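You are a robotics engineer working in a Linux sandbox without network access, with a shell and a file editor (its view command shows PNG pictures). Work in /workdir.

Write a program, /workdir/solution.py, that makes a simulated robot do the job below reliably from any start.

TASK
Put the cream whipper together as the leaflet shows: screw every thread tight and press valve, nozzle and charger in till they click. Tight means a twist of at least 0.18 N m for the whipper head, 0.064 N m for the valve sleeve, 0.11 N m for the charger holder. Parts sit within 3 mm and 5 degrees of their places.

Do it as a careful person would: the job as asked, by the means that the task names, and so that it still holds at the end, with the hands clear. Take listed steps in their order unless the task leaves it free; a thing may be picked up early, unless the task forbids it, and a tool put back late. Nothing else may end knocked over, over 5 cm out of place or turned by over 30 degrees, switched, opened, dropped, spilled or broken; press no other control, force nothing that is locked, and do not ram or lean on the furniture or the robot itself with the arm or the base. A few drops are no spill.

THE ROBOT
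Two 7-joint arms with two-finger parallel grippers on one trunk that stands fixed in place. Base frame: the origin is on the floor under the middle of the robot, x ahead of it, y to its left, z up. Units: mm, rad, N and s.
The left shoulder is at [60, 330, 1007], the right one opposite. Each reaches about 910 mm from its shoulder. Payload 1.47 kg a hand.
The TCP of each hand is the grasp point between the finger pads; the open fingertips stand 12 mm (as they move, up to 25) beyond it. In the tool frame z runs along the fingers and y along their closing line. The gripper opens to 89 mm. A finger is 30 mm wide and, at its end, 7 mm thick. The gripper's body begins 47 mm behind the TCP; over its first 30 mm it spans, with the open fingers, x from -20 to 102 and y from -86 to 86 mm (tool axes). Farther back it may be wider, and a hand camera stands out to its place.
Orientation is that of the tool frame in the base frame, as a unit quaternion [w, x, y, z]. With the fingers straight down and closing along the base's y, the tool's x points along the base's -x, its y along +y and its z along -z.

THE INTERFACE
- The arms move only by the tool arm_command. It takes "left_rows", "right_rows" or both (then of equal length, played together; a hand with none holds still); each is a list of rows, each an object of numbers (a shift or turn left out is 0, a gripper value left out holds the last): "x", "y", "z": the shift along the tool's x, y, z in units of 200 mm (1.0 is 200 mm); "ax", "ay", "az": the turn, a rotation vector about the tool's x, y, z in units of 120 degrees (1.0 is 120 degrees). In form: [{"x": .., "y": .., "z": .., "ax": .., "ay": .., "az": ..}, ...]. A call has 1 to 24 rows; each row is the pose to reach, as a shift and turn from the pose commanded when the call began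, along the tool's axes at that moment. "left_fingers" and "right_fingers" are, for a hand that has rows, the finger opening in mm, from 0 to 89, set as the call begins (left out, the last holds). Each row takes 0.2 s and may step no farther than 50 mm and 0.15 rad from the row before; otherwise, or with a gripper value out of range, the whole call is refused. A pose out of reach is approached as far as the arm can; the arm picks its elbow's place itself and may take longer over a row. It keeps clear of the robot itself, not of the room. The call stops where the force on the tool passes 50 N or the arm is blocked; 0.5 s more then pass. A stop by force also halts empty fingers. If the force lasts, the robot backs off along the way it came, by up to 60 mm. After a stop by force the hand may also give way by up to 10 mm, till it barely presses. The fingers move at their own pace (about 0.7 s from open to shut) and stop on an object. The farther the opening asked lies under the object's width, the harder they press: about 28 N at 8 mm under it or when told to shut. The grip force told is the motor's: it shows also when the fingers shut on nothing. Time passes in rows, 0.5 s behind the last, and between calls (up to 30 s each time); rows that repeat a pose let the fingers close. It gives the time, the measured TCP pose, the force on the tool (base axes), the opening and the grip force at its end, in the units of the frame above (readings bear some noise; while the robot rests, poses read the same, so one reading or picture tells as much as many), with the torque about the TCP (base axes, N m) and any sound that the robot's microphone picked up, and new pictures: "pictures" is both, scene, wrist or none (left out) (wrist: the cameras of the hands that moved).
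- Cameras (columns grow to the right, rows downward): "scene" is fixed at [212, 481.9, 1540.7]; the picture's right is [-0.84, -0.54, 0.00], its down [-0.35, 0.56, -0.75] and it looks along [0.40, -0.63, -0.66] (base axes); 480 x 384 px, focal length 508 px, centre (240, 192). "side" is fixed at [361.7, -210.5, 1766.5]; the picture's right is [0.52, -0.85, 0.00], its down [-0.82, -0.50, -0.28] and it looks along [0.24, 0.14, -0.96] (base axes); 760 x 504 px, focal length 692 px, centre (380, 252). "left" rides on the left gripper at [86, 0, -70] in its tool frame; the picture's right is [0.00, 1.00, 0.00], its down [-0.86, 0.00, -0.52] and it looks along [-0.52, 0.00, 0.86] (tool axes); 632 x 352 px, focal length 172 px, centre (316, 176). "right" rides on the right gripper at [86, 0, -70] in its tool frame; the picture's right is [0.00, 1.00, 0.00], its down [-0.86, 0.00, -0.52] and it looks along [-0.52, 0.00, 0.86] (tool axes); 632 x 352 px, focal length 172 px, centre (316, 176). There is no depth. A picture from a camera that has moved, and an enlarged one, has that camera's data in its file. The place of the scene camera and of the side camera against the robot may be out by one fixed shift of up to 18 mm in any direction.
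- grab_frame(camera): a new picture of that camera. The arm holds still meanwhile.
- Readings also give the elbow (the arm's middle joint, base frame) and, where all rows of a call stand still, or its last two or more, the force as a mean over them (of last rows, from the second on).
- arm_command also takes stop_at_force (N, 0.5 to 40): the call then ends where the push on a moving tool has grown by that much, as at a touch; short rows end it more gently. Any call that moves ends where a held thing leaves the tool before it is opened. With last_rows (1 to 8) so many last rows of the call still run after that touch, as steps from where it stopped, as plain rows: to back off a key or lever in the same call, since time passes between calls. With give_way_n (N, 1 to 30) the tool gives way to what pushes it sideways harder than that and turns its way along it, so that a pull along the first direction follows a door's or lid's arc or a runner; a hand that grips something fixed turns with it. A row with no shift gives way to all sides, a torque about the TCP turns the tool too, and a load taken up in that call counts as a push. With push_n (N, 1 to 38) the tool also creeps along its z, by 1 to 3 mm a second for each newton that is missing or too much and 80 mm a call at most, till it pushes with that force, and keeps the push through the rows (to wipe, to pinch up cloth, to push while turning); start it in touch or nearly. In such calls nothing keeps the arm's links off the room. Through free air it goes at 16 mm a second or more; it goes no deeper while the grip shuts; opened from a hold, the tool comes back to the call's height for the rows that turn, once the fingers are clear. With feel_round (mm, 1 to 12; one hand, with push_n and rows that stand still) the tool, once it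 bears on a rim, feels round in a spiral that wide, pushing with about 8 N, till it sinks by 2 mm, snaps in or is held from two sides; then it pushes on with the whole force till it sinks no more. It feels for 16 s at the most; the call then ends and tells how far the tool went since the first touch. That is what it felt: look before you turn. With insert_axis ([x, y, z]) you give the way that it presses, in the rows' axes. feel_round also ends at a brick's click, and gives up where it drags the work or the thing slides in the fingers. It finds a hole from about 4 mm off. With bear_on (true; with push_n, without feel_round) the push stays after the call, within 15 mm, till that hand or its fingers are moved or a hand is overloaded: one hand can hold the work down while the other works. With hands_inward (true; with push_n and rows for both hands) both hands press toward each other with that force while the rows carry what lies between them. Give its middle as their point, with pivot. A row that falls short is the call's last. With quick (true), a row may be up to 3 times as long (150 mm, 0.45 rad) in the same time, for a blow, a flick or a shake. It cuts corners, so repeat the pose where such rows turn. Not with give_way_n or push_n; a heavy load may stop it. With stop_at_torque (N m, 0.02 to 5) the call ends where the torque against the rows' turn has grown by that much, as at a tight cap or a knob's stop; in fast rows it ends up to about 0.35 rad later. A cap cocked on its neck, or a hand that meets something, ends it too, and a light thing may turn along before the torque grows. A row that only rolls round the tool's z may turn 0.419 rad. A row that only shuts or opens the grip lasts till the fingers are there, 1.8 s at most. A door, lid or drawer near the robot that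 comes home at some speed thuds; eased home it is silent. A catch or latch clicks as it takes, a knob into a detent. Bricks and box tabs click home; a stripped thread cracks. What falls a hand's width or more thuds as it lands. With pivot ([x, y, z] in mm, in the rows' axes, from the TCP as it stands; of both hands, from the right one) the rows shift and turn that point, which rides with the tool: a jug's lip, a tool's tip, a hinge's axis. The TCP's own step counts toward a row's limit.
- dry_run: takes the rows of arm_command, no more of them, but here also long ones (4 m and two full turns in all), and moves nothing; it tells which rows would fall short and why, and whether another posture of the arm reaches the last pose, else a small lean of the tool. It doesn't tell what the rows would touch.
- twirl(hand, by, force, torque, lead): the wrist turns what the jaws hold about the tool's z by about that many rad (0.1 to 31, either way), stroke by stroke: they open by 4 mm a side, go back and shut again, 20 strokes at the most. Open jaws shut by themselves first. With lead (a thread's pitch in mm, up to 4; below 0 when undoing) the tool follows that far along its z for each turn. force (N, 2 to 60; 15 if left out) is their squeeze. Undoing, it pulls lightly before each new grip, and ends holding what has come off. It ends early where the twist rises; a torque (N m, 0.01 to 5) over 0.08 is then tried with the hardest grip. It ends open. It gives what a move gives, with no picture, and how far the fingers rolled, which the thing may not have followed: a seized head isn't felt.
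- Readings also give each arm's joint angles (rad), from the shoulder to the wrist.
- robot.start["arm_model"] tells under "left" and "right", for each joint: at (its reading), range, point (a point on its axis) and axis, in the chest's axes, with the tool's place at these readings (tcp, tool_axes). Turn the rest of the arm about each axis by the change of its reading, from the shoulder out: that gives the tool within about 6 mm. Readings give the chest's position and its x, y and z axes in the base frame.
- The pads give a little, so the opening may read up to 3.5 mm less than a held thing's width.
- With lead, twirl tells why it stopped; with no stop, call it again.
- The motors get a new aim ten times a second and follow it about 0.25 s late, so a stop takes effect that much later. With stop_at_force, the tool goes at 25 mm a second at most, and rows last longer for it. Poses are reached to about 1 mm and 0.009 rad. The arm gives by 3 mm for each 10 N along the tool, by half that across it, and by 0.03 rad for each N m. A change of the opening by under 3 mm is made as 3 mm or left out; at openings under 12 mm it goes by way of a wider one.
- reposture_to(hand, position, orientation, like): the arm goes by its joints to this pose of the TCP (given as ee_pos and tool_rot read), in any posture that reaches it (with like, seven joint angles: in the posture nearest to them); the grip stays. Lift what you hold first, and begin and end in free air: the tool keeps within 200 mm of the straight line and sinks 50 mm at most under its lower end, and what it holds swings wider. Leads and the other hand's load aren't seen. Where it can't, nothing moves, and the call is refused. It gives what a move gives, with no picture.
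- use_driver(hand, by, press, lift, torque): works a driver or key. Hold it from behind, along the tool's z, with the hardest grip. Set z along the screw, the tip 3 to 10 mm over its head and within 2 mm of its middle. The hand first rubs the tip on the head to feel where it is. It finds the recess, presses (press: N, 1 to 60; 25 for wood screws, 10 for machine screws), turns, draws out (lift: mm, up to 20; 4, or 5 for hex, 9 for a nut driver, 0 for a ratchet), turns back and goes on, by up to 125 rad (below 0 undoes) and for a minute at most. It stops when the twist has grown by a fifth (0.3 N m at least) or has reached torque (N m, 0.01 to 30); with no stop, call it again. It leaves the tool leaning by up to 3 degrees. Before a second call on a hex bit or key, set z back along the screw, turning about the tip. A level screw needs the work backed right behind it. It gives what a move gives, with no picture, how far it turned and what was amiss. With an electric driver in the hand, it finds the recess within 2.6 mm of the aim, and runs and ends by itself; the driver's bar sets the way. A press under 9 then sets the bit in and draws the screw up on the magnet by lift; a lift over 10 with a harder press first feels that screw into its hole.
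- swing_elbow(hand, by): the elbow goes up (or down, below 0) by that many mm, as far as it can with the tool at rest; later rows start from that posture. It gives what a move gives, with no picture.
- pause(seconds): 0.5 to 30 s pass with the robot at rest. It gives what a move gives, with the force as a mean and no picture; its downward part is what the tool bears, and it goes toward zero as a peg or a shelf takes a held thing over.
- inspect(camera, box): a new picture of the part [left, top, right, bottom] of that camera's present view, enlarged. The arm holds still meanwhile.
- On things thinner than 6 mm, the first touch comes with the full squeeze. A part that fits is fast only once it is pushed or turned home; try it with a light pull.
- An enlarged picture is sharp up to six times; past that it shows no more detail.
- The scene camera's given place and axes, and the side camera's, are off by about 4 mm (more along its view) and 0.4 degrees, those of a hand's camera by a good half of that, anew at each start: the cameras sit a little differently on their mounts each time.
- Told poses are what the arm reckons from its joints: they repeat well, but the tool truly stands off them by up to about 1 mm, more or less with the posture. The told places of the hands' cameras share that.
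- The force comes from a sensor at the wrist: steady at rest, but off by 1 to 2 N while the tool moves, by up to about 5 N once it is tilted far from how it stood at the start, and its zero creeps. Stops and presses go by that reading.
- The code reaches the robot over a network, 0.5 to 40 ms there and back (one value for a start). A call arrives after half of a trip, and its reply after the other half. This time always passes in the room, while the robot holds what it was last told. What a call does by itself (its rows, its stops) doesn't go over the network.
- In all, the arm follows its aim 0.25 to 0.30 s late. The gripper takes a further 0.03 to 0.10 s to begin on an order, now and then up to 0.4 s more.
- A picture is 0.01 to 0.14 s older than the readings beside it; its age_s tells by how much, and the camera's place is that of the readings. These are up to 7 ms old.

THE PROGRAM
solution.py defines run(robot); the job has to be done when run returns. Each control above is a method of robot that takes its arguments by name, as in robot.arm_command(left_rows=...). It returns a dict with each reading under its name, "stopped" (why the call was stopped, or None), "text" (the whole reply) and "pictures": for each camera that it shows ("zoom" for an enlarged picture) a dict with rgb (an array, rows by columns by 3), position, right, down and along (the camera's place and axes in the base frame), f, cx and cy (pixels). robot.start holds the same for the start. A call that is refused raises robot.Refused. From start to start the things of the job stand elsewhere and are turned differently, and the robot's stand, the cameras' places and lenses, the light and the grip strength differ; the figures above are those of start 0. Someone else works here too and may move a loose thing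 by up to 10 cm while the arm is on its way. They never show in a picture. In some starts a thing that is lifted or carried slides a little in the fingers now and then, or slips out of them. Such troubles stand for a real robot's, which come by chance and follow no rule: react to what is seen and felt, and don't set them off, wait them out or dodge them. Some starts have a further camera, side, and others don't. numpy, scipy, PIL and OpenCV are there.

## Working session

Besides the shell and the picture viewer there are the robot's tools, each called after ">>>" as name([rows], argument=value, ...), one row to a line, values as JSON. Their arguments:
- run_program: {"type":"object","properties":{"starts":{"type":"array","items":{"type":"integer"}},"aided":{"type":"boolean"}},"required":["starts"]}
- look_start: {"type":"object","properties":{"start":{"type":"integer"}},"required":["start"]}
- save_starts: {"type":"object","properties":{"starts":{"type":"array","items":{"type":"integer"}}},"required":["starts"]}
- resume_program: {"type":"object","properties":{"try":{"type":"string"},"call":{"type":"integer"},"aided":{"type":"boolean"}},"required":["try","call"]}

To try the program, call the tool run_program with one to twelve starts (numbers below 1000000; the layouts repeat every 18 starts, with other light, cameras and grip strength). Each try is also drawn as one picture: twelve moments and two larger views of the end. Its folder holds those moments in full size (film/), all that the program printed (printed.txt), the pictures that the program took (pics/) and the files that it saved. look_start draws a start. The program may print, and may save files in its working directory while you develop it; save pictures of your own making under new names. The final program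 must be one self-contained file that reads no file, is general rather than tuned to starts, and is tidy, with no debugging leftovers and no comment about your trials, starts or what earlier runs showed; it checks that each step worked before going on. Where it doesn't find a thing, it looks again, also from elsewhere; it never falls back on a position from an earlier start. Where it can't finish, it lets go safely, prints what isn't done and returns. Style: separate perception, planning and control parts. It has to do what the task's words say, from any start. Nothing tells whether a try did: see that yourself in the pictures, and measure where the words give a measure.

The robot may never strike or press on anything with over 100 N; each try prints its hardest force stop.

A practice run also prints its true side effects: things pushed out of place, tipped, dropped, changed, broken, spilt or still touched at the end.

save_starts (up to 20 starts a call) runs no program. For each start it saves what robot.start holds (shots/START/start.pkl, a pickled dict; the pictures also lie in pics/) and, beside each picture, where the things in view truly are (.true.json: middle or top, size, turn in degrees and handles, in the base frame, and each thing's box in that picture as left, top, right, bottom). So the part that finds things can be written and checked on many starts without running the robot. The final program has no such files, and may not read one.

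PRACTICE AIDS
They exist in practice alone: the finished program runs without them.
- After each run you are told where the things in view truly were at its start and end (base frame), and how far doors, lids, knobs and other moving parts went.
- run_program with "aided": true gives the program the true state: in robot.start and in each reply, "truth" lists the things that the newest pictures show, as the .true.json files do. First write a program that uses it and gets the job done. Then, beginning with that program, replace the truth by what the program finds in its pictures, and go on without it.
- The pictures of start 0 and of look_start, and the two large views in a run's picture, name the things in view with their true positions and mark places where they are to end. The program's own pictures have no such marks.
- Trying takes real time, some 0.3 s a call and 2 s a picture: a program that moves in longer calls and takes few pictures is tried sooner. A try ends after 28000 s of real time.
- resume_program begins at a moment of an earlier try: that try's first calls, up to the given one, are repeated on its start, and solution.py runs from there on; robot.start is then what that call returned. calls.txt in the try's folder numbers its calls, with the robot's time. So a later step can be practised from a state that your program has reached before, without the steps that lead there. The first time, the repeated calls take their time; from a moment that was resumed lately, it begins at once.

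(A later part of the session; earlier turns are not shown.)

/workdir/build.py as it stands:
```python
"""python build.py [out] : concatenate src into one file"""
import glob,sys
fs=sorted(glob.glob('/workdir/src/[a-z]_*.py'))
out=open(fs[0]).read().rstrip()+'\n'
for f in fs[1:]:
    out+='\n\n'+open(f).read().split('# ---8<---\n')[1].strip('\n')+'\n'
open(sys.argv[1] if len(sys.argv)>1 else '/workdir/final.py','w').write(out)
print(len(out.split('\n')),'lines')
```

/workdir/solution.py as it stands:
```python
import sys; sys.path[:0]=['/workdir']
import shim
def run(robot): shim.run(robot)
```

```bash
cd /workdir && cat src/h_cell.py
```

```text
from g_arm import *
# ---8<---
# ============================================================================ control: the two arms and what they know

PARKS = {'left': Pose([330.0, 330.0, 1120.0], tool_axes(0.0, 0.2)),
         'right': Pose([330.0, -400.0, 1120.0], tool_axes(0.0, 0.2))}
LOOKOUTS = {'left': [Pose([440.0, 130.0, 1155.0], tool_axes(0.0, 0.45)), Pose([480.0, 30.0, 1130.0], tool_axes(0.0, 0.7))],
            'right': [Pose([x, y, z], tool_axes(bearing, lean)) for x, y, z, bearing, lean in
                      ((455, -180, 1155, 0.0, 0.55), (455, 120, 1155, 0.0, 0.55),
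                       (580, -400, 1155, 0.6, 0.4), (500, -560, 1155, 0.0, 0.45), (580, -30, 1130, 0.0, 0.15))]}
RIGHTMOST = -760.0


class Cell:
    """The two arms and what is known of the table before them."""

    def __init__(self, robot):
        readings = dict(robot.start)
        self.left, self.right = Arm(robot, 'left', readings), Arm(robot, 'right', readings)
        self.room = self.board = self.site = None
        self.poses = {}
        self.fitted = [BOTTLE]
        self.steadying, self.setbacks = False, 0
        self.calibrated, self.examined, self.fast = set(), set(), set()
        self.failed_grasps = {part: [] for part in PARTS}
        self.used_places = {part: [] for part in PARTS}
        self.empty_places = {part: [] for part in PARTS}
        self.attempts = dict.fromkeys(PARTS, 0)

    def other(self, arm):
        return self.left if arm is self.right else self.right

    def note(self, part, pose):
        """Record where a part is; what is fitted to the bottle goes with it."""
        self.poses[part] = pose
        if part is BOTTLE:
            self.poses.update({member: pose * SEATS[member].place for member in self.fitted})

    def forget(self, part):
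        """Give up a part's place as mistaken, so that the next search looks elsewhere first."""
        self.empty_places[part].append(self.poses.pop(part)(part.middle))
        self.examined.discard(part)

    def seat(self, part):
        return self.poses[BOTTLE] * SEATS[part].place

    def is_on_seat(self, part, pose):
        """Whether a part in some pose stands on its seat, fast or not."""
        held = self.seat(part).inverse() * pose
        off_centre, upright = (10.0, 0.8) if part is SEAL else (5.5, 0.94)
        return np.hypot(*held.p[:2]) < off_centre and held.z[2] > upright and -7.0 < held.p[2] < max(SEATS[part].entry - 2.0, 9.0)

    def loose(self):
        return [part for part in PARTS if part not in self.fitted]

    def may_lie(self, part, points):
        """Which points are on the table and not where a close look has just missed a part."""
        apart = [np.linalg.norm((points - place)[..., :2], axis=-1) > 30.0 for place in self.empty_places[part]]
        return np.all([self.room.may_hold(points)] + apart, axis=0)

    def ground_gap(self, part, pose):
        """How far a part in some pose would be from resting on the table or the board."""
        return float(clearance(pose(part.skin), 0.0, [(self.room.table, Pose([0, 0, 0])), (BOARD, self.board)]))

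    def things(self, *without):
        return [(part, pose) for part, pose in self.poses.items() if part not in without]

    def obstacles(self, *without):
        return [(BOARD, self.board)] + self.things(*without)

    def planner(self, arm, *without):
        """A planner among the known things and the other arm, which is taken as parked unless it steadies the bottle."""
        other = self.other(arm)
        park = PARKS[other.side]
        body = other.body() if self.steadying else arm_body(other.kinematics, other.kinematics.inverse(park), park, 89.0)
        return Planner(arm.kinematics, self.room, self.obstacles(*without) + body)

    def travel(self, arm, goal):
        """Take a hand to a pose with the other arm out of its way; an empty hand ends with the elbow up."""
        if not self.steadying:
            self.park(self.other(arm))
        self.take_route(arm, goal)
        if not arm.load and not self.straighten(arm):
            self.park(arm)
            self.take_route(arm, goal)
            self.straighten(arm)

    def take_route(self, arm, goal):
        arm.missed_goals.append(goal)
        legs = self.planner(arm).route(arm.aim, arm.joints, goal, arm.opening, arm.load)
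        if legs is None:
            raise Setback('there is no free way for the hand')
        poses, step = [], 45.0 if not arm.load else 8.0 if arm.load.part is BOTTLE else 25.0
        for leg in legs:
            poses += Planner.leg(*leg, step)
            poses.append(poses[-1])
        arm.expect_free(arm.play(poses[:-1]))
        if np.linalg.norm(arm.pose.p - goal.p) > 6.0 or np.linalg.norm(turn_vector(arm.pose.R.T @ goal.R)) > 0.08:
            raise Setback('the hand fell short of its goal')
        arm.missed_goals.pop()

    def straighten(self, arm):
        """Rows let the posture drift: bring the elbow back if the hand has room to sway. False if it is far gone."""
        if abs(arm.joints[2]) > 0.8:
            arm.call('swing_elbow', hand=arm.side, by=300.0)
        joints = arm.kinematics.inverse(arm.aim)
        drift = 0.0 if joints is None else np.abs(joints - arm.joints).max()
        if 0.3 < drift < 1.4:
            sway = [arm.kinematics.forward(arm.joints + share * (joints - arm.joints)) for share in (0.25, 0.5, 0.75)]
            if self.planner(arm).gap(sway, arm.opening).min() > 14.0:
                with contextlib.suppress(Setback):
                    arm.reposture(arm.aim)
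        return drift < 1.4

    def park(self, arm):
        park = PARKS[arm.side]
        if np.linalg.norm(arm.aim.p - park.p) > 10.0:
            if self.room:
                self.take_route(arm, park)
                self.straighten(arm)
            arm.reposture(park)

    def unsteady(self):
        """Take the left hand off the bottle and park it, once the right hand is out of its way."""
        if self.steadying:
            with contextlib.suppress(Setback):
                self.park(self.right)
            self.left.grip(85.0)
            for pose in hold_path(self.site.hold)[-2::-1]:
                if pose.p[2] > self.left.aim.p[2]:
                    self.left.go(pose)
            self.left.reposture(PARKS['left'])
            self.steadying = False


# ============================================================================ control: looking

def calibrate(cell, arm):
    for pose in LOOKOUTS[arm.side]:
        if arm not in cell.calibrated:
            look_out(cell, arm, pose)
            if arm.calibrate():
                cell.calibrated.add(arm)
    if arm not in cell.calibrated:
        raise Setback(f'the {arm.side} camera does not show its fingers')


def look_out(cell, arm, pose):
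    if cell.room:
        cell.travel(arm, pose)
    else:
        cell.park(cell.other(arm))
    arm.reposture(pose)


def survey(cell):
    """Look over the whole table, from more and more sides, until every part is found."""
    cell.unsteady()
    calibrate(cell, cell.right)
    views, missing = [], [part for part in (BOTTLE, HEAD, SEAL, HOLDER, CHARGER, SLEEVE, NOZZLE, VALVE) if part not in cell.poses]
    for pose in LOOKOUTS['right']:
        look_out(cell, cell.right, pose)
        views.append(cell.right.panorama())
        if len(views) < 2:
            continue
        if cell.room is None:
            cell.room, cell.board = find_room(views)
        corners = np.array([[cell.room.front - 40.0, RIGHTMOST], [cell.room.front + 380.0, cell.room.left + 50.0]])
        for part in missing:
            if part not in cell.poses:
                found = locate(part, views, corners.mean(axis=0), np.ptp(corners, axis=0) / 2,
                               functools.partial(cell.may_lie, part), cell.things())
                if found and found[0].support > (FAINT if pose is LOOKOUTS['right'][-1] else SURE):
                    cell.note(part, found[0].pose)
        if len(cell.poses) == len(PARTS):
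            return
    cell.empty_places = {part: [] for part in PARTS}
    raise Setback('not found: ' + ', '.join(part.name for part in PARTS if part not in cell.poses))


def find_room(views):
    front, left = find_table(views)
    scale, leaflet = find_back_row(views, front, left)
    board = find_board(views, np.array([front + 140.0, left - 330.0]), np.array([80.0, 260.0]))
    return Room(front, left, scale, leaflet), board


def viewpoints(cell, arm, part, distances):
    """Poses that show a part from two sides, other ones after a setback, and a lying holder from one end too."""
    planner, pose = cell.planner(arm), cell.poses[part]

    def from_side(aside):
        return planner.viewpoint(pose(part.middle), part.span, 0.6 * aside, distances, arm.missed_goals)

    outward = unit((pose(part.middle) - arm.kinematics.shoulder) * [1, 1, 0])
    across = rot_z(0.5 * np.sin(2.4 * cell.setbacks)) @ np.cross(UP, outward)
    tools = [from_side(side * across) for side in (-1, 1)]
    if part is HOLDER and abs(pose.z @ outward) > 0.6 and all(tools):
        tools.append(from_side(-np.sign(pose.z @ outward) * pose.z))
    return sorted(filter(None, tools), key=lambda tool: np.linalg.norm(tool.p - arm.aim.p))


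def best_eye(cell, part):
    """The arm whose camera gets the better view of a part."""
    for distances in ((200.0, 245.0, 300.0), (370.0, 450.0)):
        for arm in [cell.right] if cell.steadying else [cell.right, cell.left]:
            if len(viewpoints(cell, arm, part, distances)) >= 2:
                return arm
    return cell.right


def blockers_of(cell, part):
    """The things that may hide a part."""
    middle = cell.poses[part](part.middle)
    near = [(other, pose) for other, pose in cell.things(part)
            if np.linalg.norm(pose(other.middle) - middle) < other.span + part.span + 0.6 * other.length]
    if SCALE.distance(cell.room.scale.local(middle)) < part.span + 10.0:
        near.append((SCALE, cell.room.scale))
    return near + (cell.left.body()[:1] if cell.steadying else [])


def examine(cell, part, arm=None):
    """Look at a part closely from two sides, and farther afield if it isn't there; gives the close views."""
    arm = arm or best_eye(cell, part)
    calibrate(cell, arm)
    wide = False
    for _ in range(4):
        before, views = cell.poses[part](part.middle), []
        for pose in viewpoints(cell, arm, part, (300.0, 370.0, 450.0) if wide else (200.0, 245.0, 300.0, 370.0, 450.0)):
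            cell.travel(arm, pose)
            views.append(arm.look(before, 560.0 if wide else max(250.0, 3.2 * part.length)))
        sighting = recognise(cell, part, views, 140.0 if wide else 60.0) if views else None
        if sighting:
            cell.note(part, sighting.pose)
            if not wide and np.linalg.norm(sighting.pose(part.middle) - before) < 35.0:
                refit_surroundings(cell, part, views)
                cell.examined.add(part)
                return views
        elif wide:
            break
        wide = sighting is None
    cell.forget(part)
    raise Setback(f'the {part.name} is not where it was')


def recognise(cell, part, views, reach):
    """The best sighting of a part near where it was, or None."""
    pose, blockers = cell.poses[part], blockers_of(cell, part)

    def around(floor=TABLE, allowed=cell.room.may_hold):
        return locate(part, views, pose(part.middle), np.array([reach, reach]), allowed, cell.things(part), floor)

    def over_head(points):
        return np.linalg.norm((points - cell.seat(HEAD).p)[..., :2], axis=-1) < HEAD.radius + 12.0

    if part in SLENDER and BOTTLE in cell.poses and pose.p[2] > TABLE + BOTTLE.length:
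        sight_whipper(cell, views, [(part, pose)])
        found = refine(part, [pose, cell.seat(part)], views, blockers)
        if found[0].support < PLAUSIBLE or not cell.is_on_seat(part, found[0].pose):
            found += around() + around(cell.seat(HEAD).p[2] + HEAD.length + 4.0, over_head)
    else:
        found = refine(part, variants(part, pose), views, blockers)
        if found[0].support < SURE or on_end(part, found[0].pose) or part not in cell.examined:
            found += around()
    best = max(found, key=lambda sighting: sighting.support)
    if part is SEAL:
        # From above it looks alike either way up; the height of its flange tells.
        flipped = refine(part, [best.pose * Pose([0, 0, 17.0], rot_y(np.pi))], views, blockers)[0]
        best = min(best, flipped, key=lambda sighting: abs(cell.ground_gap(part, sighting.pose)) - sighting.pose.z[2])
    elif 1.5 < abs(cell.ground_gap(part, best.pose)) < 12.0:
        # One view may have taken the part's shadow for the part: try the ground along each line of sight.
        sights = [best.pose(part.middle) - view.camera.p for view in views]
        starts = [best.pose.shifted(-cell.ground_gap(part, best.pose) / sight[2] * sight) for sight in sights]
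        best = max(best, refine(part, starts, views, blockers)[0], key=lambda sighting: sighting.support)
    return Sighting(seated(cell, part, best.pose, views, blockers), best.support) if best.support > PLAUSIBLE else None


def seated(cell, part, pose, views, blockers):
    """A sighted pose, corrected by the knowledge that the part rests on the table or the board."""
    for _ in range(2):
        if abs(cell.ground_gap(part, pose)) > 3.0:
            break
        pose = levelled(part, pose)
        pose = pose.shifted(-cell.ground_gap(part, pose) * UP)
        pose = fit(part, pose, views, (2.0, 1.5), spread((3.0, 3.0, 0.01), (1e-3, 1e-3, 0.1)), blockers)
    return pose


def confirm(cell, arm, part, views):
    """A last look at a part from where the hand is, which adds to earlier views unless the part has moved."""
    pose, blockers = cell.poses[part], blockers_of(cell, part)
    view = arm.look(pose(part.middle), max(160.0, 2.8 * part.length))
    slack = spread(3.0, 1e-4 if part is BOTTLE and not overturned(part, pose) else 0.1)
    pose = fit(part, pose, views + [view], (3.0, 2.0, 1.0), slack, blockers)
    if support(part, pose, [view], blockers) < 0.22:
        raise Setback(f'the {part.name} has moved')
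    cell.note(part, seated(cell, part, pose, views + [view], blockers))


def refit_surroundings(cell, part, views):
    """Bring the board, the scale and a part's neighbours up to date from close views of it."""
    middle = cell.poses[part](part.middle)
    if BOARD.distance(cell.board.local(middle)) < 60.0:
        cell.board = fit_level(BOARD, cell.board, views, (4.0, 2.0, 1.5), cell.things())
    if SCALE.distance(cell.room.scale.local(middle)) < 60.0:
        cell.room.scale = fit_level(SCALE, cell.room.scale, views, (4.0, 2.0, 1.5), cell.things())
    for other, pose in cell.things(part, *cell.fitted):
        if other.distance(pose.local(middle)) < part.span + 25.0:
            blockers = blockers_of(cell, other)
            sighting = refine(other, [pose], views, blockers)[0]
            if sighting.support > SURE:
                cell.note(other, seated(cell, other, sighting.pose, views, blockers))


def sight_whipper(cell, views, blockers=(), yaw_slack=0.15):
    """Bring the whipper's place and turn up to date, and make the views agree on it; gives how well they bear it out."""
    members = [(part, SEATS[part].place) for part in cell.fitted]
    body, blockers = Assembly(members), list(blockers) + (cell.left.body()[:1] if cell.steadying else [])
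    slack = spread((4.0, 4.0, 0.05), (1e-3, 1e-3, yaw_slack if HEAD in cell.fitted else 1e-4))
    pose = fit(body, cell.poses[BOTTLE], views, (5.0, 3.0, 1.5), slack, blockers)
    quality = support(body, pose, views, blockers)
    if quality > 0.2:
        cell.note(BOTTLE, pose)
        for view in views if len(views) > 1 else ():
            shown = fit(body, pose, [view], (4.0, 2.0, 1.5), spread((3.0, 3.0, 0.01), 1e-4, view.camera.R), blockers)
            view.camera = view.camera.shifted(pose.p - shown.p)
    return quality


def sight_load(arm):
    """See how the load sits in the fingers now."""
    part, held = arm.load.part, arm.load.held
    view = arm.look(arm.pose(held(part.middle)), max(110.0, 2.6 * part.length))
    sighting = find_in_hand(part, held, view)
    if sighting.support < 0.2:
        raise Setback(f'the {part.name} does not show in the hand')
    arm.load = arm.load._replace(held=sighting.pose)
```

```bash
cd /workdir && cat src/j_job.py && cat src/g_arm.py
```

```text
from i_handle import *
# ---8<---
# ============================================================================ control: fitting

# tight is the twist asked for, step the turn between two measurings of it, tips the fingertips' height on the part,
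# lift what frees them between strokes.
Thread = namedtuple('Thread', 'pitch tight step tips lift')
THREADS = {HEAD: Thread(3.0, 0.18, 0.035, 8.0, 12.0), SLEEVE: Thread(1.5, 0.064, 0.06, 16.0, 0.0),
           HOLDER: Thread(2.0, 0.11, 0.06, 66.5, 0.0)}
THREAD_TURNS = 3.0
# For the parts that click: the fingertips' height for a pinch from above, and the lean in degrees that calls for one.
Click = namedtuple('Click', 'tips lean')
CLICKS = {VALVE: Click(13.0, 5.0), NOZZLE: Click(3.0, 3.2), CHARGER: Click(40.0, 5.0)}


def put_on(cell):
    """Set the right hand's load on its seat, and press it in if it is one that clicks."""
    arm, part = cell.right, cell.right.load.part
    for _ in range(3):
        cell.travel(arm, lookout(part, plan_fitting(cell)))
        view = arm.look(cell.seat(part).p, 200.0)
        sight_whipper(cell, [view], [(part, arm.pose * arm.load.held)], yaw_slack=0.002)
        sight_load(arm)
        tool = plan_fitting(cell)
        above = tool.shifted((SEATS[part].entry + 7.0) * UP)
        arm.go(above, 12.0)
        if lower(cell, tool):
            let_go(cell, arm, arm.load.width + 12.0)
            cell.note(part, Pose(cell.seat(part).p + slack_of(part) * UP, cell.poses[part].R))
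            return
        arm.go(Pose(np.r_[arm.aim.p[:2], above.p[2] + 9.0], arm.aim.R), 5.0)
    raise Setback(f'the {part.name} did not go onto its seat')


def plan_fitting(cell):
    tool = cell.planner(cell.right).fitting_pose(cell.right.load, cell.poses[BOTTLE])
    if tool is None:
        raise Setback(f'the {cell.right.load.part.name} cannot be fitted as it is held')
    return tool


def slack_of(part):
    """How far above its seat a part rests before it is screwed down."""
    return THREAD_TURNS * THREADS[part].pitch if part in THREADS else 0.0


def lower(cell, tool):
    """Bring the load down by feel, toward the tool's pose for its seat; tells whether it went in."""
    arm, part = cell.right, cell.right.load.part
    entry, heard = SEATS[part].entry, len(arm.sounds)

    def height():
        return arm.pose.p[2] - tool.p[2]

    def push(force, **options):
        arm.follow([arm.aim], push_n=force, insert_axis=(-UP @ arm.aim.R).tolist(), **options)

    arm.touch(tool.shifted((slack_of(part) - 2.0) * UP), 3.0, 1.5)
    if part is SEAL:
        return height() < entry + 1.5
    if part in THREADS:
        if height() > slack_of(part) + 2.5:
            push(6.0, feel_round=3.0)
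            arm.touch(Pose(np.r_[arm.aim.p[:2], tool.p[2] + slack_of(part) - 2.0], arm.aim.R), 3.0, 1.5)
        return height() < slack_of(part) + 4.5
    if not note_snap(cell, part, heard):
        push(13.0, feel_round=3.0)
    return note_snap(cell, part, heard) or height() < entry - 4.0


def note_snap(cell, part, since):
    """Whether a part is fast, which it is once it has been heard to click."""
    if 'snap' in cell.right.sounds[since:]:
        cell.fast.add(part)
    return part in cell.fast


def straddling(cell, direction, tolerance, wish):
    """The right hand's bearing with the fingers to both sides of a direction and the wrist wound back about as wished."""
    radial = azimuth(cell.poses[BOTTLE].p - cell.right.kinematics.shoulder)
    bearings = radial + np.linspace(-2.6, 2.6, 105)
    return min(bearings[np.abs(np.sin(bearings - direction)) <= tolerance], key=lambda b: abs(b - radial - wish))


def free_opening(part):
    """The opening at which the fingers can go round a part on the whipper."""
    return 89.0 if part is HEAD else 2 * part.radius + 12.0


def hover(cell, part, bearing, opening=None):
    """Bring the right hand, pointing down, over a part that stands on its seat."""
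    cell.right.spread(free_opening(part) if opening is None else opening)
    cell.travel(cell.right, Pose(cell.poses[part](part.length * UP) + 52.0 * UP, tool_axes(bearing)))


def press(cell, part):
    """Push a part that stands on its seat home from above, with the fingertips."""
    arm, pose, opening = cell.right, cell.poses[part], 30.0 if part is SEAL else 0.0
    hover(cell, part, straddling(cell, azimuth(pose.z) + np.pi / 2, 0.1 if part is SEAL else 1.0, 0.0), opening)
    home, heard = Pose(cell.seat(part).p + (part.length + finger_tip(opening)) * UP, arm.aim.R), len(arm.sounds)
    arm.touch(Pose(np.r_[arm.aim.p[:2], home.p[2] - 2.0], home.R), 3.0, 2.0)
    inward = (home.p - arm.aim.p) * [1, 1, 0] * (part is SEAL)
    arm.follow([arm.aim.shifted(share * inward) for share in ramp(np.arange(12), 3, 9)], push_n=6.0 if part is SEAL else 18.0)
    note_snap(cell, part, heard)
    arm.go(arm.aim.shifted(30.0 * UP), 10.0)


def rolled(tool, angle, pitch=0.0):
    return tool * Pose([0, 0, pitch * angle / (2 * np.pi)], rot_z(angle))


def roll(cell, angle, step):
    arm = cell.right
    angles = np.linspace(0.0, angle, int(abs(angle) / step) + 2)[1:]
    arm.expect_free(arm.play([rolled(arm.aim, so_far) for so_far in angles]))


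@contextlib.contextmanager
def holding(cell, part, tips, bearing, lift, slant=UP):
    """Grip a part on the whipper from above, with the fingertips at some height over its seat; then let go and rise.

    Gives the tool's pose that would hold the part upright.
    """
    arm, width, seat = cell.right, 2 * GRIP_ZONES[part].radius, cell.seat(part).p
    upright = Pose(seat + (tips + finger_tip(width)) * UP, tool_axes(bearing))
    roll(cell, cell.planner(arm).stance(arm.aim, arm.joints)[6] - bearing, 0.4)
    if arm.touch(upright.turned(align(UP, slant), seat), 5.0, 4.0) > 2.0:
        raise Setback(f'the fingers met something on their way round the {part.name}')
    try:
        arm.grip(width - 10.0)
        if abs(arm.opening - width) > 3.5:
            raise Setback(f'the fingers did not close on the {part.name}')
        yield upright
    finally:
        arm.grip(free_opening(part))
    arm.go(arm.aim.shifted(lift * UP))


def screw(cell, part):
    """Turn a part down its thread from above, stroke by stroke, until it is tight."""
    arm, thread, pose = cell.right, THREADS[part], cell.poses[part]
    slack, turned = np.clip(pose.p[2] - cell.seat(part).p[2], 0.0, slack_of(part)), 0.0

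    def wound_back():
        return straddling(cell, azimuth(pose.R[:, 1]) - turned, 0.5 if part is HEAD else 1.0, 2.6)

    hover(cell, part, wound_back())
    zero = arm.twist()
    while turned < 2 * np.pi * (THREAD_TURNS + 1.5):
        height = max(slack - thread.pitch * turned / (2 * np.pi), 0.75 * thread.pitch)
        with holding(cell, part, height + thread.tips, wound_back(), thread.lift):
            start = arm.joints[6]
            seated = run_down(arm, thread)
            tight = seated and part is not HOLDER and tighten(arm, thread, zero)
            turned += max(arm.joints[6] - start, 0.3)
        if seated and part is HOLDER:
            # The nozzle leaves room for a deep grip only while the fingers stand to both sides of it.
            with holding(cell, part, 52.0, straddling(cell, azimuth(cell.seat(part).R[:, 0]) + 0.3, 0.05, 0.5), 17.0):
                tight = tighten(arm, thread, zero)
        cell.note(part, Pose(pose.p - min(slack, thread.pitch * turned / (2 * np.pi)) * UP, rot_z(-turned) @ pose.R))
        if tight:
            cell.fast.add(part)
            arm.go(arm.aim.shifted(35.0 * UP))
            return
    raise Setback(f'the {part.name} did not come tight')


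def run_down(arm, thread):
    """Turn as far as the wrist goes; tells whether the twist rose on the way."""
    angles = np.arange(0.2, min(2.1 - arm.joints[6], 4.85), 0.2)
    reply = arm.follow([rolled(arm.aim, angle, thread.pitch) for angle in angles],
                       stop_at_torque=float(np.clip(0.8 * thread.tight, 0.08, 0.12)))
    if reply['stopped'] and 'torque' not in reply['stopped']:
        arm.expect_free(reply)
    return bool(reply['stopped'])


def tighten(arm, thread, zero):
    """Turn on in small steps, measuring the twist; tells whether it is well over what is asked."""
    twists = [0.0]
    while len(twists) < 0.7 / thread.step and max(twists) < 1.4 * thread.tight + 0.04:
        arm.follow([rolled(arm.aim, thread.step)])
        twists.append(arm.twist() - zero)
    return max(twists) > 1.15 * thread.tight + 0.02


def swivel(cell, angle):
    """Turn the whole whipper clockwise by its head, in the loosened left hand."""
    pose = cell.poses[HEAD]
    bearing = straddling(cell, azimuth(pose.R[:, 1]), 0.2, angle / 2)
    hover(cell, HEAD, bearing)
    with holding(cell, HEAD, THREADS[HEAD].tips + 2.0, bearing, 45.0):
        try:
            cell.left.grip(70.0)
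            roll(cell, angle, 0.1)
        finally:
            cell.left.grip(45.0)
    cell.note(HEAD, Pose(pose.p, rot_z(-angle) @ pose.R))


def is_hemmed_in(cell, part):
    """Whether a part has a tall neighbour on the other boss."""
    return part is CHARGER or CHARGER in cell.fitted


def square(cell, part):
    """Set a leaning part upright by pinching it from above, and push it home in that grip."""
    arm, pose, heard = cell.right, cell.poses[part], len(cell.right.sounds)
    along = azimuth(cell.seat(part).R[:, 0]) if is_hemmed_in(cell, part) else azimuth(pose.z) + np.pi / 2
    bearing = straddling(cell, along, 0.1, 0.0)
    slant = unit(UP + pose.z @ heading(bearing) * heading(bearing))
    rise = 0.0 if part in cell.fast else np.clip(pose.p[2] - cell.seat(part).p[2], 0.0, SEATS[part].entry)
    hover(cell, part, bearing)
    with holding(cell, part, rise + CLICKS[part].tips, bearing, 55.0, slant) as upright:
        arm.go(upright, 2.0)
        arm.follow([arm.aim] * 12, push_n=13.0)
    note_snap(cell, part, heard)


# ============================================================================ the job

def is_home(cell, part):
    rise = (cell.poses[part](part.middle) - cell.seat(part)(part.middle))[2]
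    return rise < 2.0 if part is SEAL else rise < 3.0 and part in cell.fast


def fit_next(cell):
    """One step toward having the leaflet's next part fitted, while the left hand steadies the bottle."""
    part, arm = cell.loose()[0], cell.right
    views = examine(cell, part, arm)
    if np.linalg.norm(cell.poses[part].p - cell.seat(part).p) < 30.0:
        sight_whipper(cell, views, [(part, cell.poses[part])])
    if is_on_whipper(cell, part) and (is_home(cell, part) or cell.attempts[part] < 5):
        fasten(cell, part)
        return
    plan, stuck = next_relay(cell, [part], [arm])
    if plan:
        relay(cell, plan)
    elif stuck:
        cell.unsteady()
    else:
        pick(cell, arm, part, fitting_grasp(cell, part), views)
        put_on(cell)


def fasten(cell, part):
    """One step toward having a part, just seen on its seat, fast and straight."""
    cell.attempts[part] += 1
    pose, home = cell.poses[part], is_home(cell, part)
    askew, lean = wrap(azimuth(pose.R[:, 0]) - WHIPPER_YAW), np.degrees(angle_between(pose.z, UP))
    leaning = part in CLICKS and lean > CLICKS[part].lean and not (home and part is VALVE)
    if leaning and cell.attempts[part] < 4:
        square(cell, part)
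    elif not home:
        (screw if part in THREADS else square if is_hemmed_in(cell, part) else press)(cell, part)
    elif part is HEAD and abs(askew) > np.radians(28.0) and cell.attempts[part] < 5:
        swivel(cell, askew)
    else:
        cell.fitted.append(part)
        yaw = azimuth(cell.poses[part if part is HEAD else BOTTLE].R[:, 0])
        cell.note(BOTTLE, Pose(cell.poses[BOTTLE].p, rot_z(yaw)))
        print(f'The {part.name} is fitted.')
        if part is HOLDER:
            # The work beside the nozzle may have knocked it askew, so it is checked once more.
            cell.fitted.remove(NOZZLE)
            cell.attempts[NOZZLE] = 0


def get_clear(cell, arm):
    """Draw a hand away from whatever it is close to."""
    planner = cell.planner(arm)
    if planner.gap([arm.aim], arm.opening, arm.load)[0] < 9.0:
        ways = [[arm.aim.shifted(share * 50.0 * unit(way)) for share in (0.1, 0.3, 0.6, 1.0)]
                for way in (-arm.aim.z, UP, UP - arm.aim.z)]
        arm.go(max(ways, key=lambda way: np.minimum(planner.gap(way, arm.opening, arm.load), 9.0).sum())[-1], 8.0)


def recover(cell):
    """After a setback: end with empty hands in free air, and a guess at where a lost part has gone."""
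    for arm in ([cell.right] if cell.steadying else [cell.right, cell.left]) if cell.room else []:
        if arm.load and not arm.has_hold():
            part, pose = arm.load.part, arm.pose * arm.load.held
            arm.load = None
            cell.note(part, pose.shifted((TABLE - pose(part.skin)[:, 2].min()) * UP))
            if part is not BOTTLE and np.linalg.norm((pose.p - cell.seat(part).p)[:2]) < 12.0:
                cell.note(part, Pose(cell.seat(part).p + slack_of(part) * UP, pose.R))
            cell.examined.discard(part)
        get_clear(cell, arm)
        if not arm.load and abs(arm.joints[2]) > 1.0:
            arm.move(Pose(np.r_[arm.aim.p[:2], 1120.0], arm.aim.R))
            arm.reposture(PARKS[arm.side])
        if arm.load:
            put_away(cell, arm)


def search(cell):
    """Look for what is missing; the part whose turn it is may have stayed on its seat."""
    part = cell.loose()[0]
    if cell.site and BOTTLE in cell.poses and part not in cell.poses:
        cell.note(part, cell.seat(part).shifted(slack_of(part) * UP))
        with contextlib.suppress(Setback):
            examine(cell, part)
            return
    survey(cell)


def advance(cell):
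    if len(cell.poses) < len(PARTS):
        search(cell)
    elif cell.steadying:
        fit_next(cell)
    else:
        lay_out(cell)


def finish(cell):
    """Leave the work with the hands empty and clear."""
    for step in (lambda: recover(cell), cell.unsteady, lambda: cell.park(cell.right), lambda: cell.park(cell.left)):
        try:
            step()
        except Setback as reason:
            print(f'While drawing back: {reason}.')


def run(robot):
    cell, shaken = Cell(robot), False
    for _ in range(150):
        if not cell.loose() or cell.setbacks > 20:
            break
        try:
            if shaken:
                recover(cell)
            shaken = False
            advance(cell)
        except Setback as reason:
            print(f'Setback: {reason}.')
            cell.setbacks, shaken = cell.setbacks + 1, True
    finish(cell)
    undone = ', '.join(part.name for part in cell.loose())
    print(f'Not fitted: {undone}.' if undone else 'The whipper is together.')
from f_plan import *
# ---8<---
# ============================================================================ control: one arm

class Setback(Exception):
    """A step went wrong in a way that a fresh look and another try may mend."""


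class Arm:
    """Moves one arm to absolute poses and takes pictures with its hand camera."""

    def __init__(self, robot, side, readings):
        self.robot, self.side, self.readings = robot, side, readings
        chest = Pose(readings['chest position'], np.array(readings['chest axes']).T)
        self.kinematics = Kinematics(readings['arm_model'][side], chest)
        self.mount, self.wood = CAMERA_MOUNT, None
        self.aim, self.load = self.pose, None
        self.sounds, self.missed_goals = [], []

    def reading(self, name):
        return np.array(self.readings[f'{self.side}_{name}'], float)

    @property
    def pose(self):
        return Pose(self.reading('ee_pos'), Rotation.from_quat(np.roll(self.reading('tool_rot'), -1)).as_matrix())

    @property
    def opening(self):
        return float(self.reading('grip_width'))

    @property
    def joints(self):
        return self.reading('joint angles')

    def has_hold(self):
        """Whether the fingers press on something; their force dips for a moment when a load slides."""
        if self.reading('grip_force') <= 1.0:
            self.call('pause', seconds=0.8)
        return self.reading('grip_force') > 1.0 and self.opening > 5.0

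    def body(self):
        return arm_body(self.kinematics, self.joints, self.pose, self.opening)

    def call(self, name, **arguments):
        try:
            reply = getattr(self.robot, name)(**arguments)
        except self.robot.Refused as reason:
            raise Setback(f'{name} was refused: {reason}') from None
        self.readings.update(reply)
        self.sounds += re.findall('[a-z]+', str(reply.get('heard') or ''))
        return reply

    # ------------------------------------------------------------------------ moving

    def follow(self, poses, fingers=None, **options):
        """Play poses as the rows of one call."""
        start, rows = self.aim, []
        for pose in poses:
            step = start.inverse() * pose
            values = np.r_[step.p / 200.0, turn_vector(step.R) / np.radians(120.0)]
            rows.append(dict(zip(('x', 'y', 'z', 'ax', 'ay', 'az'), values.tolist())))
        options[f'{self.side}_rows'] = rows
        if fingers is not None:
            options[f'{self.side}_fingers'] = float(np.clip(fingers, 0.0, 89.0))
        reply = self.call('arm_command', **options)
        self.aim = poses[-1]
        strayed = np.linalg.norm(self.aim.p - self.pose.p) > 1.8 + 0.4 * np.linalg.norm(self.reading('force'))
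        if "on the row's line" in str(reply['stopped']):
            way = unit(self.aim.p - start.p)
            self.aim = Pose(start.p + (self.pose.p - start.p) @ way * way, self.aim.R)
        elif reply['stopped'] or 'push_n' in options or strayed:
            self.aim = self.pose
        elif len(poses) > 2:
            self.aim = self.aim.shifted(0.25 * (self.pose.p - self.aim.p))
        return reply

    def play(self, poses, fingers=None, **options):
        """Play any number of poses, until a stop; a load that has only slid in the fingers is carried on."""
        alarms = 0
        while True:
            batch = poses[:24]
            reply, done = self.follow(batch, fingers, **options), len(batch)
            if 'left the tool' in str(reply['stopped']) and (not self.load or self.has_hold()) and alarms < 5:
                gaps = [np.linalg.norm(pose.p - self.aim.p) + 150.0 * np.linalg.norm(pose.R - self.aim.R) for pose in batch]
                done, alarms = int(np.argmin(gaps)), alarms + 1
            elif reply['stopped'] or done == len(poses):
                return reply
            poses = poses[done:]

    def move(self, goal, step=25.0, fingers=None, **options):
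        """Go straight to a pose."""
        start, twist = self.aim, turn_vector(goal.R @ self.aim.R.T)
        count = int(np.ceil(max(np.linalg.norm(goal.p - start.p) / step, np.linalg.norm(twist) / 0.14, 1.0)))
        shares = np.arange(1, count + 1) / count
        return self.play([Pose(start.p + k * (goal.p - start.p), turn(k * twist) @ start.R) for k in shares],
                         fingers, **options)

    def go(self, goal, step=25.0, fingers=None):
        """Go straight to a pose through free air."""
        self.expect_free(self.move(goal, step, fingers))

    def expect_free(self, reply):
        if reply['stopped']:
            raise Setback(reply['stopped'].split(';')[0])
        if self.load and not self.has_hold():
            raise Setback(f'the {self.load.part.name} has slipped out of the fingers')

    def touch(self, goal, force=4.0, step=2.0):
        """Creep toward a pose until something is felt; gives the distance that is left."""
        reply = self.move(goal, step, stop_at_force=force)
        if reply['stopped'] and 'as much as was asked' not in reply['stopped']:
            self.expect_free(reply)
        return float(np.linalg.norm(goal.p - self.aim.p))

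    def reposture(self, goal):
        """Go to a pose by the joints, ending with the elbow up."""
        joints = self.kinematics.inverse(goal)
        if joints is None:
            raise Setback('a pose is out of reach')
        reply = self.call('reposture_to', hand=self.side, position=goal.p.tolist(), like=joints.tolist(),
                          orientation=np.roll(Rotation.from_matrix(goal.R).as_quat(), 1).tolist())
        self.aim = self.pose if reply['stopped'] else goal
        self.expect_free(reply)

    def grip(self, opening):
        return self.follow([self.aim], opening)

    def spread(self, opening):
        """Set the empty fingers; small changes go by way of a wider opening."""
        if 0.6 < abs(self.opening - opening) < 3.5:
            self.grip(opening + 7.0 if opening < 80.0 else opening - 7.0)
        if abs(self.opening - opening) > 0.6:
            self.grip(opening)

    def twist(self):
        """The torque that resists a clockwise turn about the vertical, as a mean of several readings."""
        return float(np.mean([self.call('pause', seconds=0.5)[f'{self.side}_ft_torque'][2] for _ in range(3)]))

    # ------------------------------------------------------------------------ looking

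    def picture(self, box):
        return self.call('inspect', camera=self.side, box=[float(edge) for edge in box])['pictures']['zoom']

    def view(self, picture):
        return View(picture, self.pose.p, self.opening, self.mount, self.wood)

    def look(self, point, field=260.0):
        """An enlarged picture centred on a point, about field mm wide there."""
        q = (self.pose * self.mount).local(point)
        half = FRAME_SIZE / np.clip(FRAME_SIZE[0] * np.linalg.norm(q) / (FOCAL_LENGTH * field), 1.0, 6.0) / 2
        centre = np.clip(FRAME_SIZE / 2 + FOCAL_LENGTH * q[:2] / max(q[2], 1.0), half, FRAME_SIZE - half)
        return self.view(self.picture(np.r_[centre - half, centre + half]))

    def panorama(self):
        """The upper middle of the camera's view, joined from nine enlarged pictures."""
        size = FRAME_SIZE / 4.4
        corners = [np.array([FRAME_SIZE[0] / 2 + (i - 1.5) * size[0], j * size[1]]) for j in range(3) for i in range(3)]
        whole = self.picture(np.r_[0, 0, FRAME_SIZE])
        return self.view(stitch(whole, [self.picture(np.r_[corner, corner + size]) for corner in corners]))

    def calibrate(self):
        """Learn the camera's colour cast from the table ahead and its place from the open fingers."""
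        self.spread(89.0)
        self.mount, self.wood = CAMERA_MOUNT, None
        self.wood = self.view(self.picture(np.r_[0, 0, FRAME_SIZE])).wood
        views = [self.look(self.pose([0.0, side * 44.5, 5.0]), 112.0) for side in (1, -1)]
        self.mount, share = calibrate_mount(views)
        return share > 0.6
```

```bash
cd /workdir && cp -r src src_ctx10 && python build.py solution.py && head -30 solution.py && python -c "import solution"
```

```text
2381 lines
import contextlib
import functools
import heapq
import itertools
import re
from collections import namedtuple

import numpy as np
import cv2
from scipy import ndimage
from scipy.spatial.transform import Rotation

UP = np.array([0.0, 0.0, 1.0])


def unit(v):
    v = np.asarray(v, float)
    return v / np.maximum(np.linalg.norm(v, axis=-1, keepdims=True), 1e-12)


def turn(vector):
    """Rotation matrix of a rotation vector."""
    return cv2.Rodrigues(np.asarray(vector, float))[0]


def turn_vector(matrix):
    return Rotation.from_matrix(matrix).as_rotvec()


def rot_y(angle):
```

>>> run_program(starts=[80,81,82,83,84,85])

```text
start 80: the program ran to its end; ended at 1108 s after 651 calls; force stops 0; side effects: none; picture: runs/053_start80/film.png
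truly, at the start (base frame, mm): whipper bottle middle [657.0, -213.0, 847.0], turned -80.0 degrees; red seal middle [575.0, 6.0, 791.0], turned 95.0 degrees; whipper head middle [742.0, -81.0, 806.0], turned 175.0 degrees; blue valve middle [661.0, 90.0, 797.0], turned 51.0 degrees; valve sleeve middle [742.0, -169.0, 791.0], turned -178.0 degrees; star nozzle middle [553.0, 181.0, 788.0], turned 74.0 degrees; cream charger middle [581.0, -121.0, 789.0], turned -98.0 degrees; charger holder middle [677.0, 172.0, 794.0], turned 178.0 degrees
truly, at the end (base frame, mm): whipper bottle middle [632.0, -290.0, 847.0], turned -80.0 degrees; red seal middle [632.0, -290.0, 913.0], turned -1.0 degrees; whipper head middle [641.0, -291.0, 920.0], turned -97.0 degrees; blue valve middle [634.0, -274.0, 941.0], turned -131.0 degrees; valve sleeve middle [634.0, -274.0, 946.0], turned -96.0 degrees; star nozzle middle [634.0, -274.0, 974.0], turned -73.0 degrees; cream charger middle [630.0, -305.0, 964.0], turned 35.0 degrees; charger holder middle [630.0, -304.0, 966.0], turned -112.0 degrees
truly, parts that move: kitchen scale tare button slides from 0 (shut) to 2 (open) mm: -0 at the start, -0 to -0 on the way, -0 at the end; blender speed dial turns from 0 (shut) to 135 (open) degrees: 0 at the start, 0 to 0 on the way, 0 at the end
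The seal is fitted.
The head is fitted.
The valve is fitted.
The sleeve is fitted.
The nozzle is fitted.
The charger is fitted.
The holder is fitted.
The nozzle is fitted.
The whipper is together.

start 81: the program ran to its end; ended at 1052 s after 631 calls; force stops 0; side effects: none; picture: runs/053_start81/film.png
truly, at the start (base frame, mm): whipper bottle middle [665.0, -282.0, 847.0], turned -79.0 degrees; red seal middle [561.0, 106.0, 785.0], turned 144.0 degrees; whipper head middle [562.0, -231.0, 800.0], turned 82.0 degrees; blue valve middle [707.0, 126.0, 787.0], turned 140.0 degrees; valve sleeve middle [585.0, -4.0, 801.0], turned -42.0 degrees; star nozzle middle [641.0, 133.0, 788.0], turned 148.0 degrees; cream charger middle [734.0, -263.0, 789.0], turned 151.0 degrees; charger holder middle [577.0, -70.0, 803.0], turned 92.0 degrees; freezer door middle [718.0, 558.0, 1265.0], turned to 0.0 degrees (shut 0.0, open 112.0)
truly, at the end (base frame, mm): whipper bottle middle [580.0, -322.0, 847.0], turned -118.0 degrees; red seal middle [580.0, -322.0, 913.0], turned 20.0 degrees; whipper head middle [589.0, -323.0, 920.0], turned -96.0 degrees; blue valve middle [582.0, -306.0, 941.0], turned -147.0 degrees; valve sleeve middle [582.0, -306.0, 946.0], turned -111.0 degrees; star nozzle middle [582.0, -306.0, 974.0], turned -76.0 degrees; cream charger middle [578.0, -337.0, 964.0], turned -35.0 degrees; charger holder middle [579.0, -336.0, 966.0], turned -85.0 degrees
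truly, parts that move: freezer door turns from 0 (shut) to 112 (open) degrees: 0 at the start, 0 to 0 on the way, 0 at the end; kitchen scale tare button slides from 0 (shut) to 2 (open) mm: -0 at the start, -0 to -0 on the way, -0 at the end; blender speed dial turns from 0 (shut) to 135 (open) degrees: 0 at the start, 0 to 0 on the way, 0 at the end; pulse button slides from 0 (shut) to 3 (open) mm: -0 at the start, -0 to -0 on the way, -0 at the end
Setback: the fingers met something on their way to the seal.
The seal is fitted.
The head is fitted.
The valve is fitted.
The sleeve is fitted.
The nozzle is fitted.
The charger is fitted.
The holder is fitted.
The nozzle is fitted.
The whipper is together.

start 82: the program ran to its end; ended at 1112 s after 682 calls; force stops 0; side effects: none; picture: runs/053_start82/film.png
truly, at the start (base frame, mm): whipper bottle middle [638.0, -69.0, 847.0], turned -90.0 degrees; red seal middle [640.0, -179.0, 785.0], turned -103.0 degrees; whipper head middle [622.0, 53.0, 800.0], turned 63.0 degrees; blue valve middle [514.0, 3.0, 787.0], turned 81.0 degrees; valve sleeve middle [459.0, 268.0, 791.0], turned -157.0 degrees; star nozzle middle [515.0, 76.0, 788.0], turned -116.0 degrees; cream charger middle [619.0, 322.0, 789.0], turned 84.0 degrees; charger holder middle [705.0, -52.0, 793.0], turned -167.0 degrees; whipper parts board middle [598.0, 192.0, 794.0], turned -95.0 degrees
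truly, at the end (base frame, mm): whipper bottle middle [573.0, -334.0, 847.0], turned -97.0 degrees; red seal middle [574.0, -334.0, 913.0], turned -94.0 degrees; whipper head middle [582.0, -336.0, 920.0], turned -105.0 degrees; blue valve middle [578.0, -318.0, 941.0], turned -93.0 degrees; valve sleeve middle [578.0, -318.0, 946.0], turned -91.0 degrees; star nozzle middle [578.0, -318.0, 974.0], turned -81.0 degrees; cream charger middle [570.0, -348.0, 964.0], turned 136.0 degrees; charger holder middle [570.0, -348.0, 966.0], turned -108.0 degrees
truly, parts that move: kitchen scale tare button slides from 0 (shut) to 2 (open) mm: -0 at the start, -0 to -0 on the way, -0 at the end; blender speed dial turns from 0 (shut) to 135 (open) degrees: 0 at the start, 0 to 0 on the way, 0 at the end; pulse button slides from 0 (shut) to 3 (open) mm: -0 at the start, -0 to -0 on the way, -0 at the end
Setback: stopped in row 7 (left hand): the held thing left the tool.
Setback: the charger has moved.
The seal is fitted.
The head is fitted.
The valve is fitted.
The sleeve is fitted.
The nozzle is fitted.
Setback: stopped in row 8 (right hand): the held thing left the tool.
The charger is fitted.
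The holder is fitted.
The nozzle is fitted.
The whipper is together.

start 83: the program ran to its end; ended at 1028 s after 627 calls; force stops 0; side effects: none; picture: runs/053_start83/film.png
truly, at the start (base frame, mm): whipper bottle middle [616.0, -86.0, 847.0], turned -90.0 degrees; red seal middle [484.0, 4.0, 785.0], turned -174.0 degrees; whipper head middle [663.0, 24.0, 800.0], turned 75.0 degrees; blue valve middle [587.0, 139.0, 797.0], turned 175.0 degrees; valve sleeve middle [604.0, 320.0, 791.0], turned -144.0 degrees; star nozzle middle [661.0, 335.0, 788.0], turned 136.0 degrees; cream charger middle [545.0, 201.0, 799.0], turned -93.0 degrees; charger holder middle [633.0, 92.0, 803.0], turned 33.0 degrees
truly, at the end (base frame, mm): whipper bottle middle [580.0, -337.0, 847.0], turned -97.0 degrees; red seal middle [581.0, -337.0, 913.0], turned -177.0 degrees; whipper head middle [589.0, -339.0, 920.0], turned -102.0 degrees; blue valve middle [583.0, -321.0, 941.0], turned -135.0 degrees; valve sleeve middle [583.0, -321.0, 946.0], turned -109.0 degrees; star nozzle middle [583.0, -321.0, 974.0], turned -79.0 degrees; cream charger middle [577.0, -351.0, 963.0], turned -122.0 degrees; charger holder middle [577.0, -351.0, 966.0], turned -114.0 degrees
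truly, parts that move: kitchen scale tare button slides from 0 (shut) to 2 (open) mm: -0 at the start, -0 to -0 on the way, -0 at the end; blender speed dial turns from 0 (shut) to 135 (open) degrees: 0 at the start, 0 to 0 on the way, 0 at the end
The seal is fitted.
The head is fitted.
The valve is fitted.
The sleeve is fitted.
The nozzle is fitted.
The charger is fitted.
The holder is fitted.
The nozzle is fitted.
The whipper is together.

start 84: the program ran to its end; ended at 1099 s after 661 calls; force stops 0; side effects: none; picture: runs/053_start84/film.png
truly, at the start (base frame, mm): whipper bottle middle [686.0, -60.0, 847.0], turned -110.0 degrees; red seal middle [570.0, 338.0, 785.0], turned 171.0 degrees; whipper head middle [552.0, 10.0, 800.0], turned 54.0 degrees; blue valve middle [650.0, 47.0, 787.0], turned 90.0 degrees; valve sleeve middle [518.0, 96.0, 791.0], turned 93.0 degrees; star nozzle middle [520.0, 231.0, 788.0], turned -133.0 degrees; cream charger middle [731.0, 292.0, 796.0], turned -35.0 degrees; charger holder middle [519.0, 191.0, 793.0], turned 43.0 degrees
truly, at the end (base frame, mm): whipper bottle middle [627.0, -290.0, 847.0], turned -113.0 degrees; red seal middle [628.0, -289.0, 913.0], turned 128.0 degrees; whipper head middle [636.0, -291.0, 920.0], turned -98.0 degrees; blue valve middle [629.0, -274.0, 941.0], turned -83.0 degrees; valve sleeve middle [629.0, -274.0, 946.0], turned 70.0 degrees; star nozzle middle [629.0, -274.0, 974.0], turned -32.0 degrees; cream charger middle [625.0, -304.0, 964.0], turned -87.0 degrees; charger holder middle [625.0, -304.0, 966.0], turned -83.0 degrees
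truly, parts that move: kitchen scale tare button slides from 0 (shut) to 2 (open) mm: -0 at the start, -0 to -0 on the way, -0 at the end; blender speed dial turns from 0 (shut) to 135 (open) degrees: 0 at the start, 0 to 0 on the way, 0 at the end
The seal is fitted.
The head is fitted.
The valve is fitted.
Setback: the sleeve has moved.
The sleeve is fitted.
The nozzle is fitted.
The charger is fitted.
The holder is fitted.
The nozzle is fitted.
The whipper is together.

start 85: the program ran to its end; ended at 1062 s after 619 calls; force stops 0; side effects: none; picture: runs/053_start85/film.png
truly, at the start (base frame, mm): whipper bottle middle [691.0, -221.0, 847.0], turned -87.0 degrees; red seal middle [601.0, -124.0, 785.0], turned -90.0 degrees; whipper head middle [644.0, 199.0, 800.0], turned 82.0 degrees; blue valve middle [529.0, 111.0, 787.0], turned 166.0 degrees; valve sleeve middle [539.0, -105.0, 791.0], turned 170.0 degrees; star nozzle middle [707.0, 151.0, 788.0], turned 148.0 degrees; cream charger middle [760.0, -56.0, 789.0], turned -89.0 degrees; charger holder middle [601.0, -270.0, 793.0], turned 60.0 degrees; whipper parts board middle [645.0, 25.0, 794.0], turned -90.0 degrees
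truly, at the end (base frame, mm): whipper bottle middle [628.0, -292.0, 847.0], turned -92.0 degrees; red seal middle [628.0, -291.0, 913.0], turned -68.0 degrees; whipper head middle [636.0, -294.0, 920.0], turned -101.0 degrees; blue valve middle [631.0, -276.0, 941.0], turned -89.0 degrees; valve sleeve middle [631.0, -276.0, 946.0], turned -90.0 degrees; star nozzle middle [631.0, -276.0, 974.0], turned -78.0 degrees; cream charger middle [625.0, -306.0, 964.0], turned -93.0 degrees; charger holder middle [625.0, -306.0, 966.0], turned 35.0 degrees
truly, parts that move: kitchen scale tare button slides from 0 (shut) to 2 (open) mm: -0 at the start, -0 to -0 on the way, -0 at the end; blender speed dial turns from 0 (shut) to 135 (open) degrees: 0 at the start, 0 to 0 on the way, 0 at the end
The seal is fitted.
The head is fitted.
The valve is fitted.
The sleeve is fitted.
The nozzle is fitted.
The charger is fitted.
The holder is fitted.
The nozzle is fitted.
The whipper is together.
```

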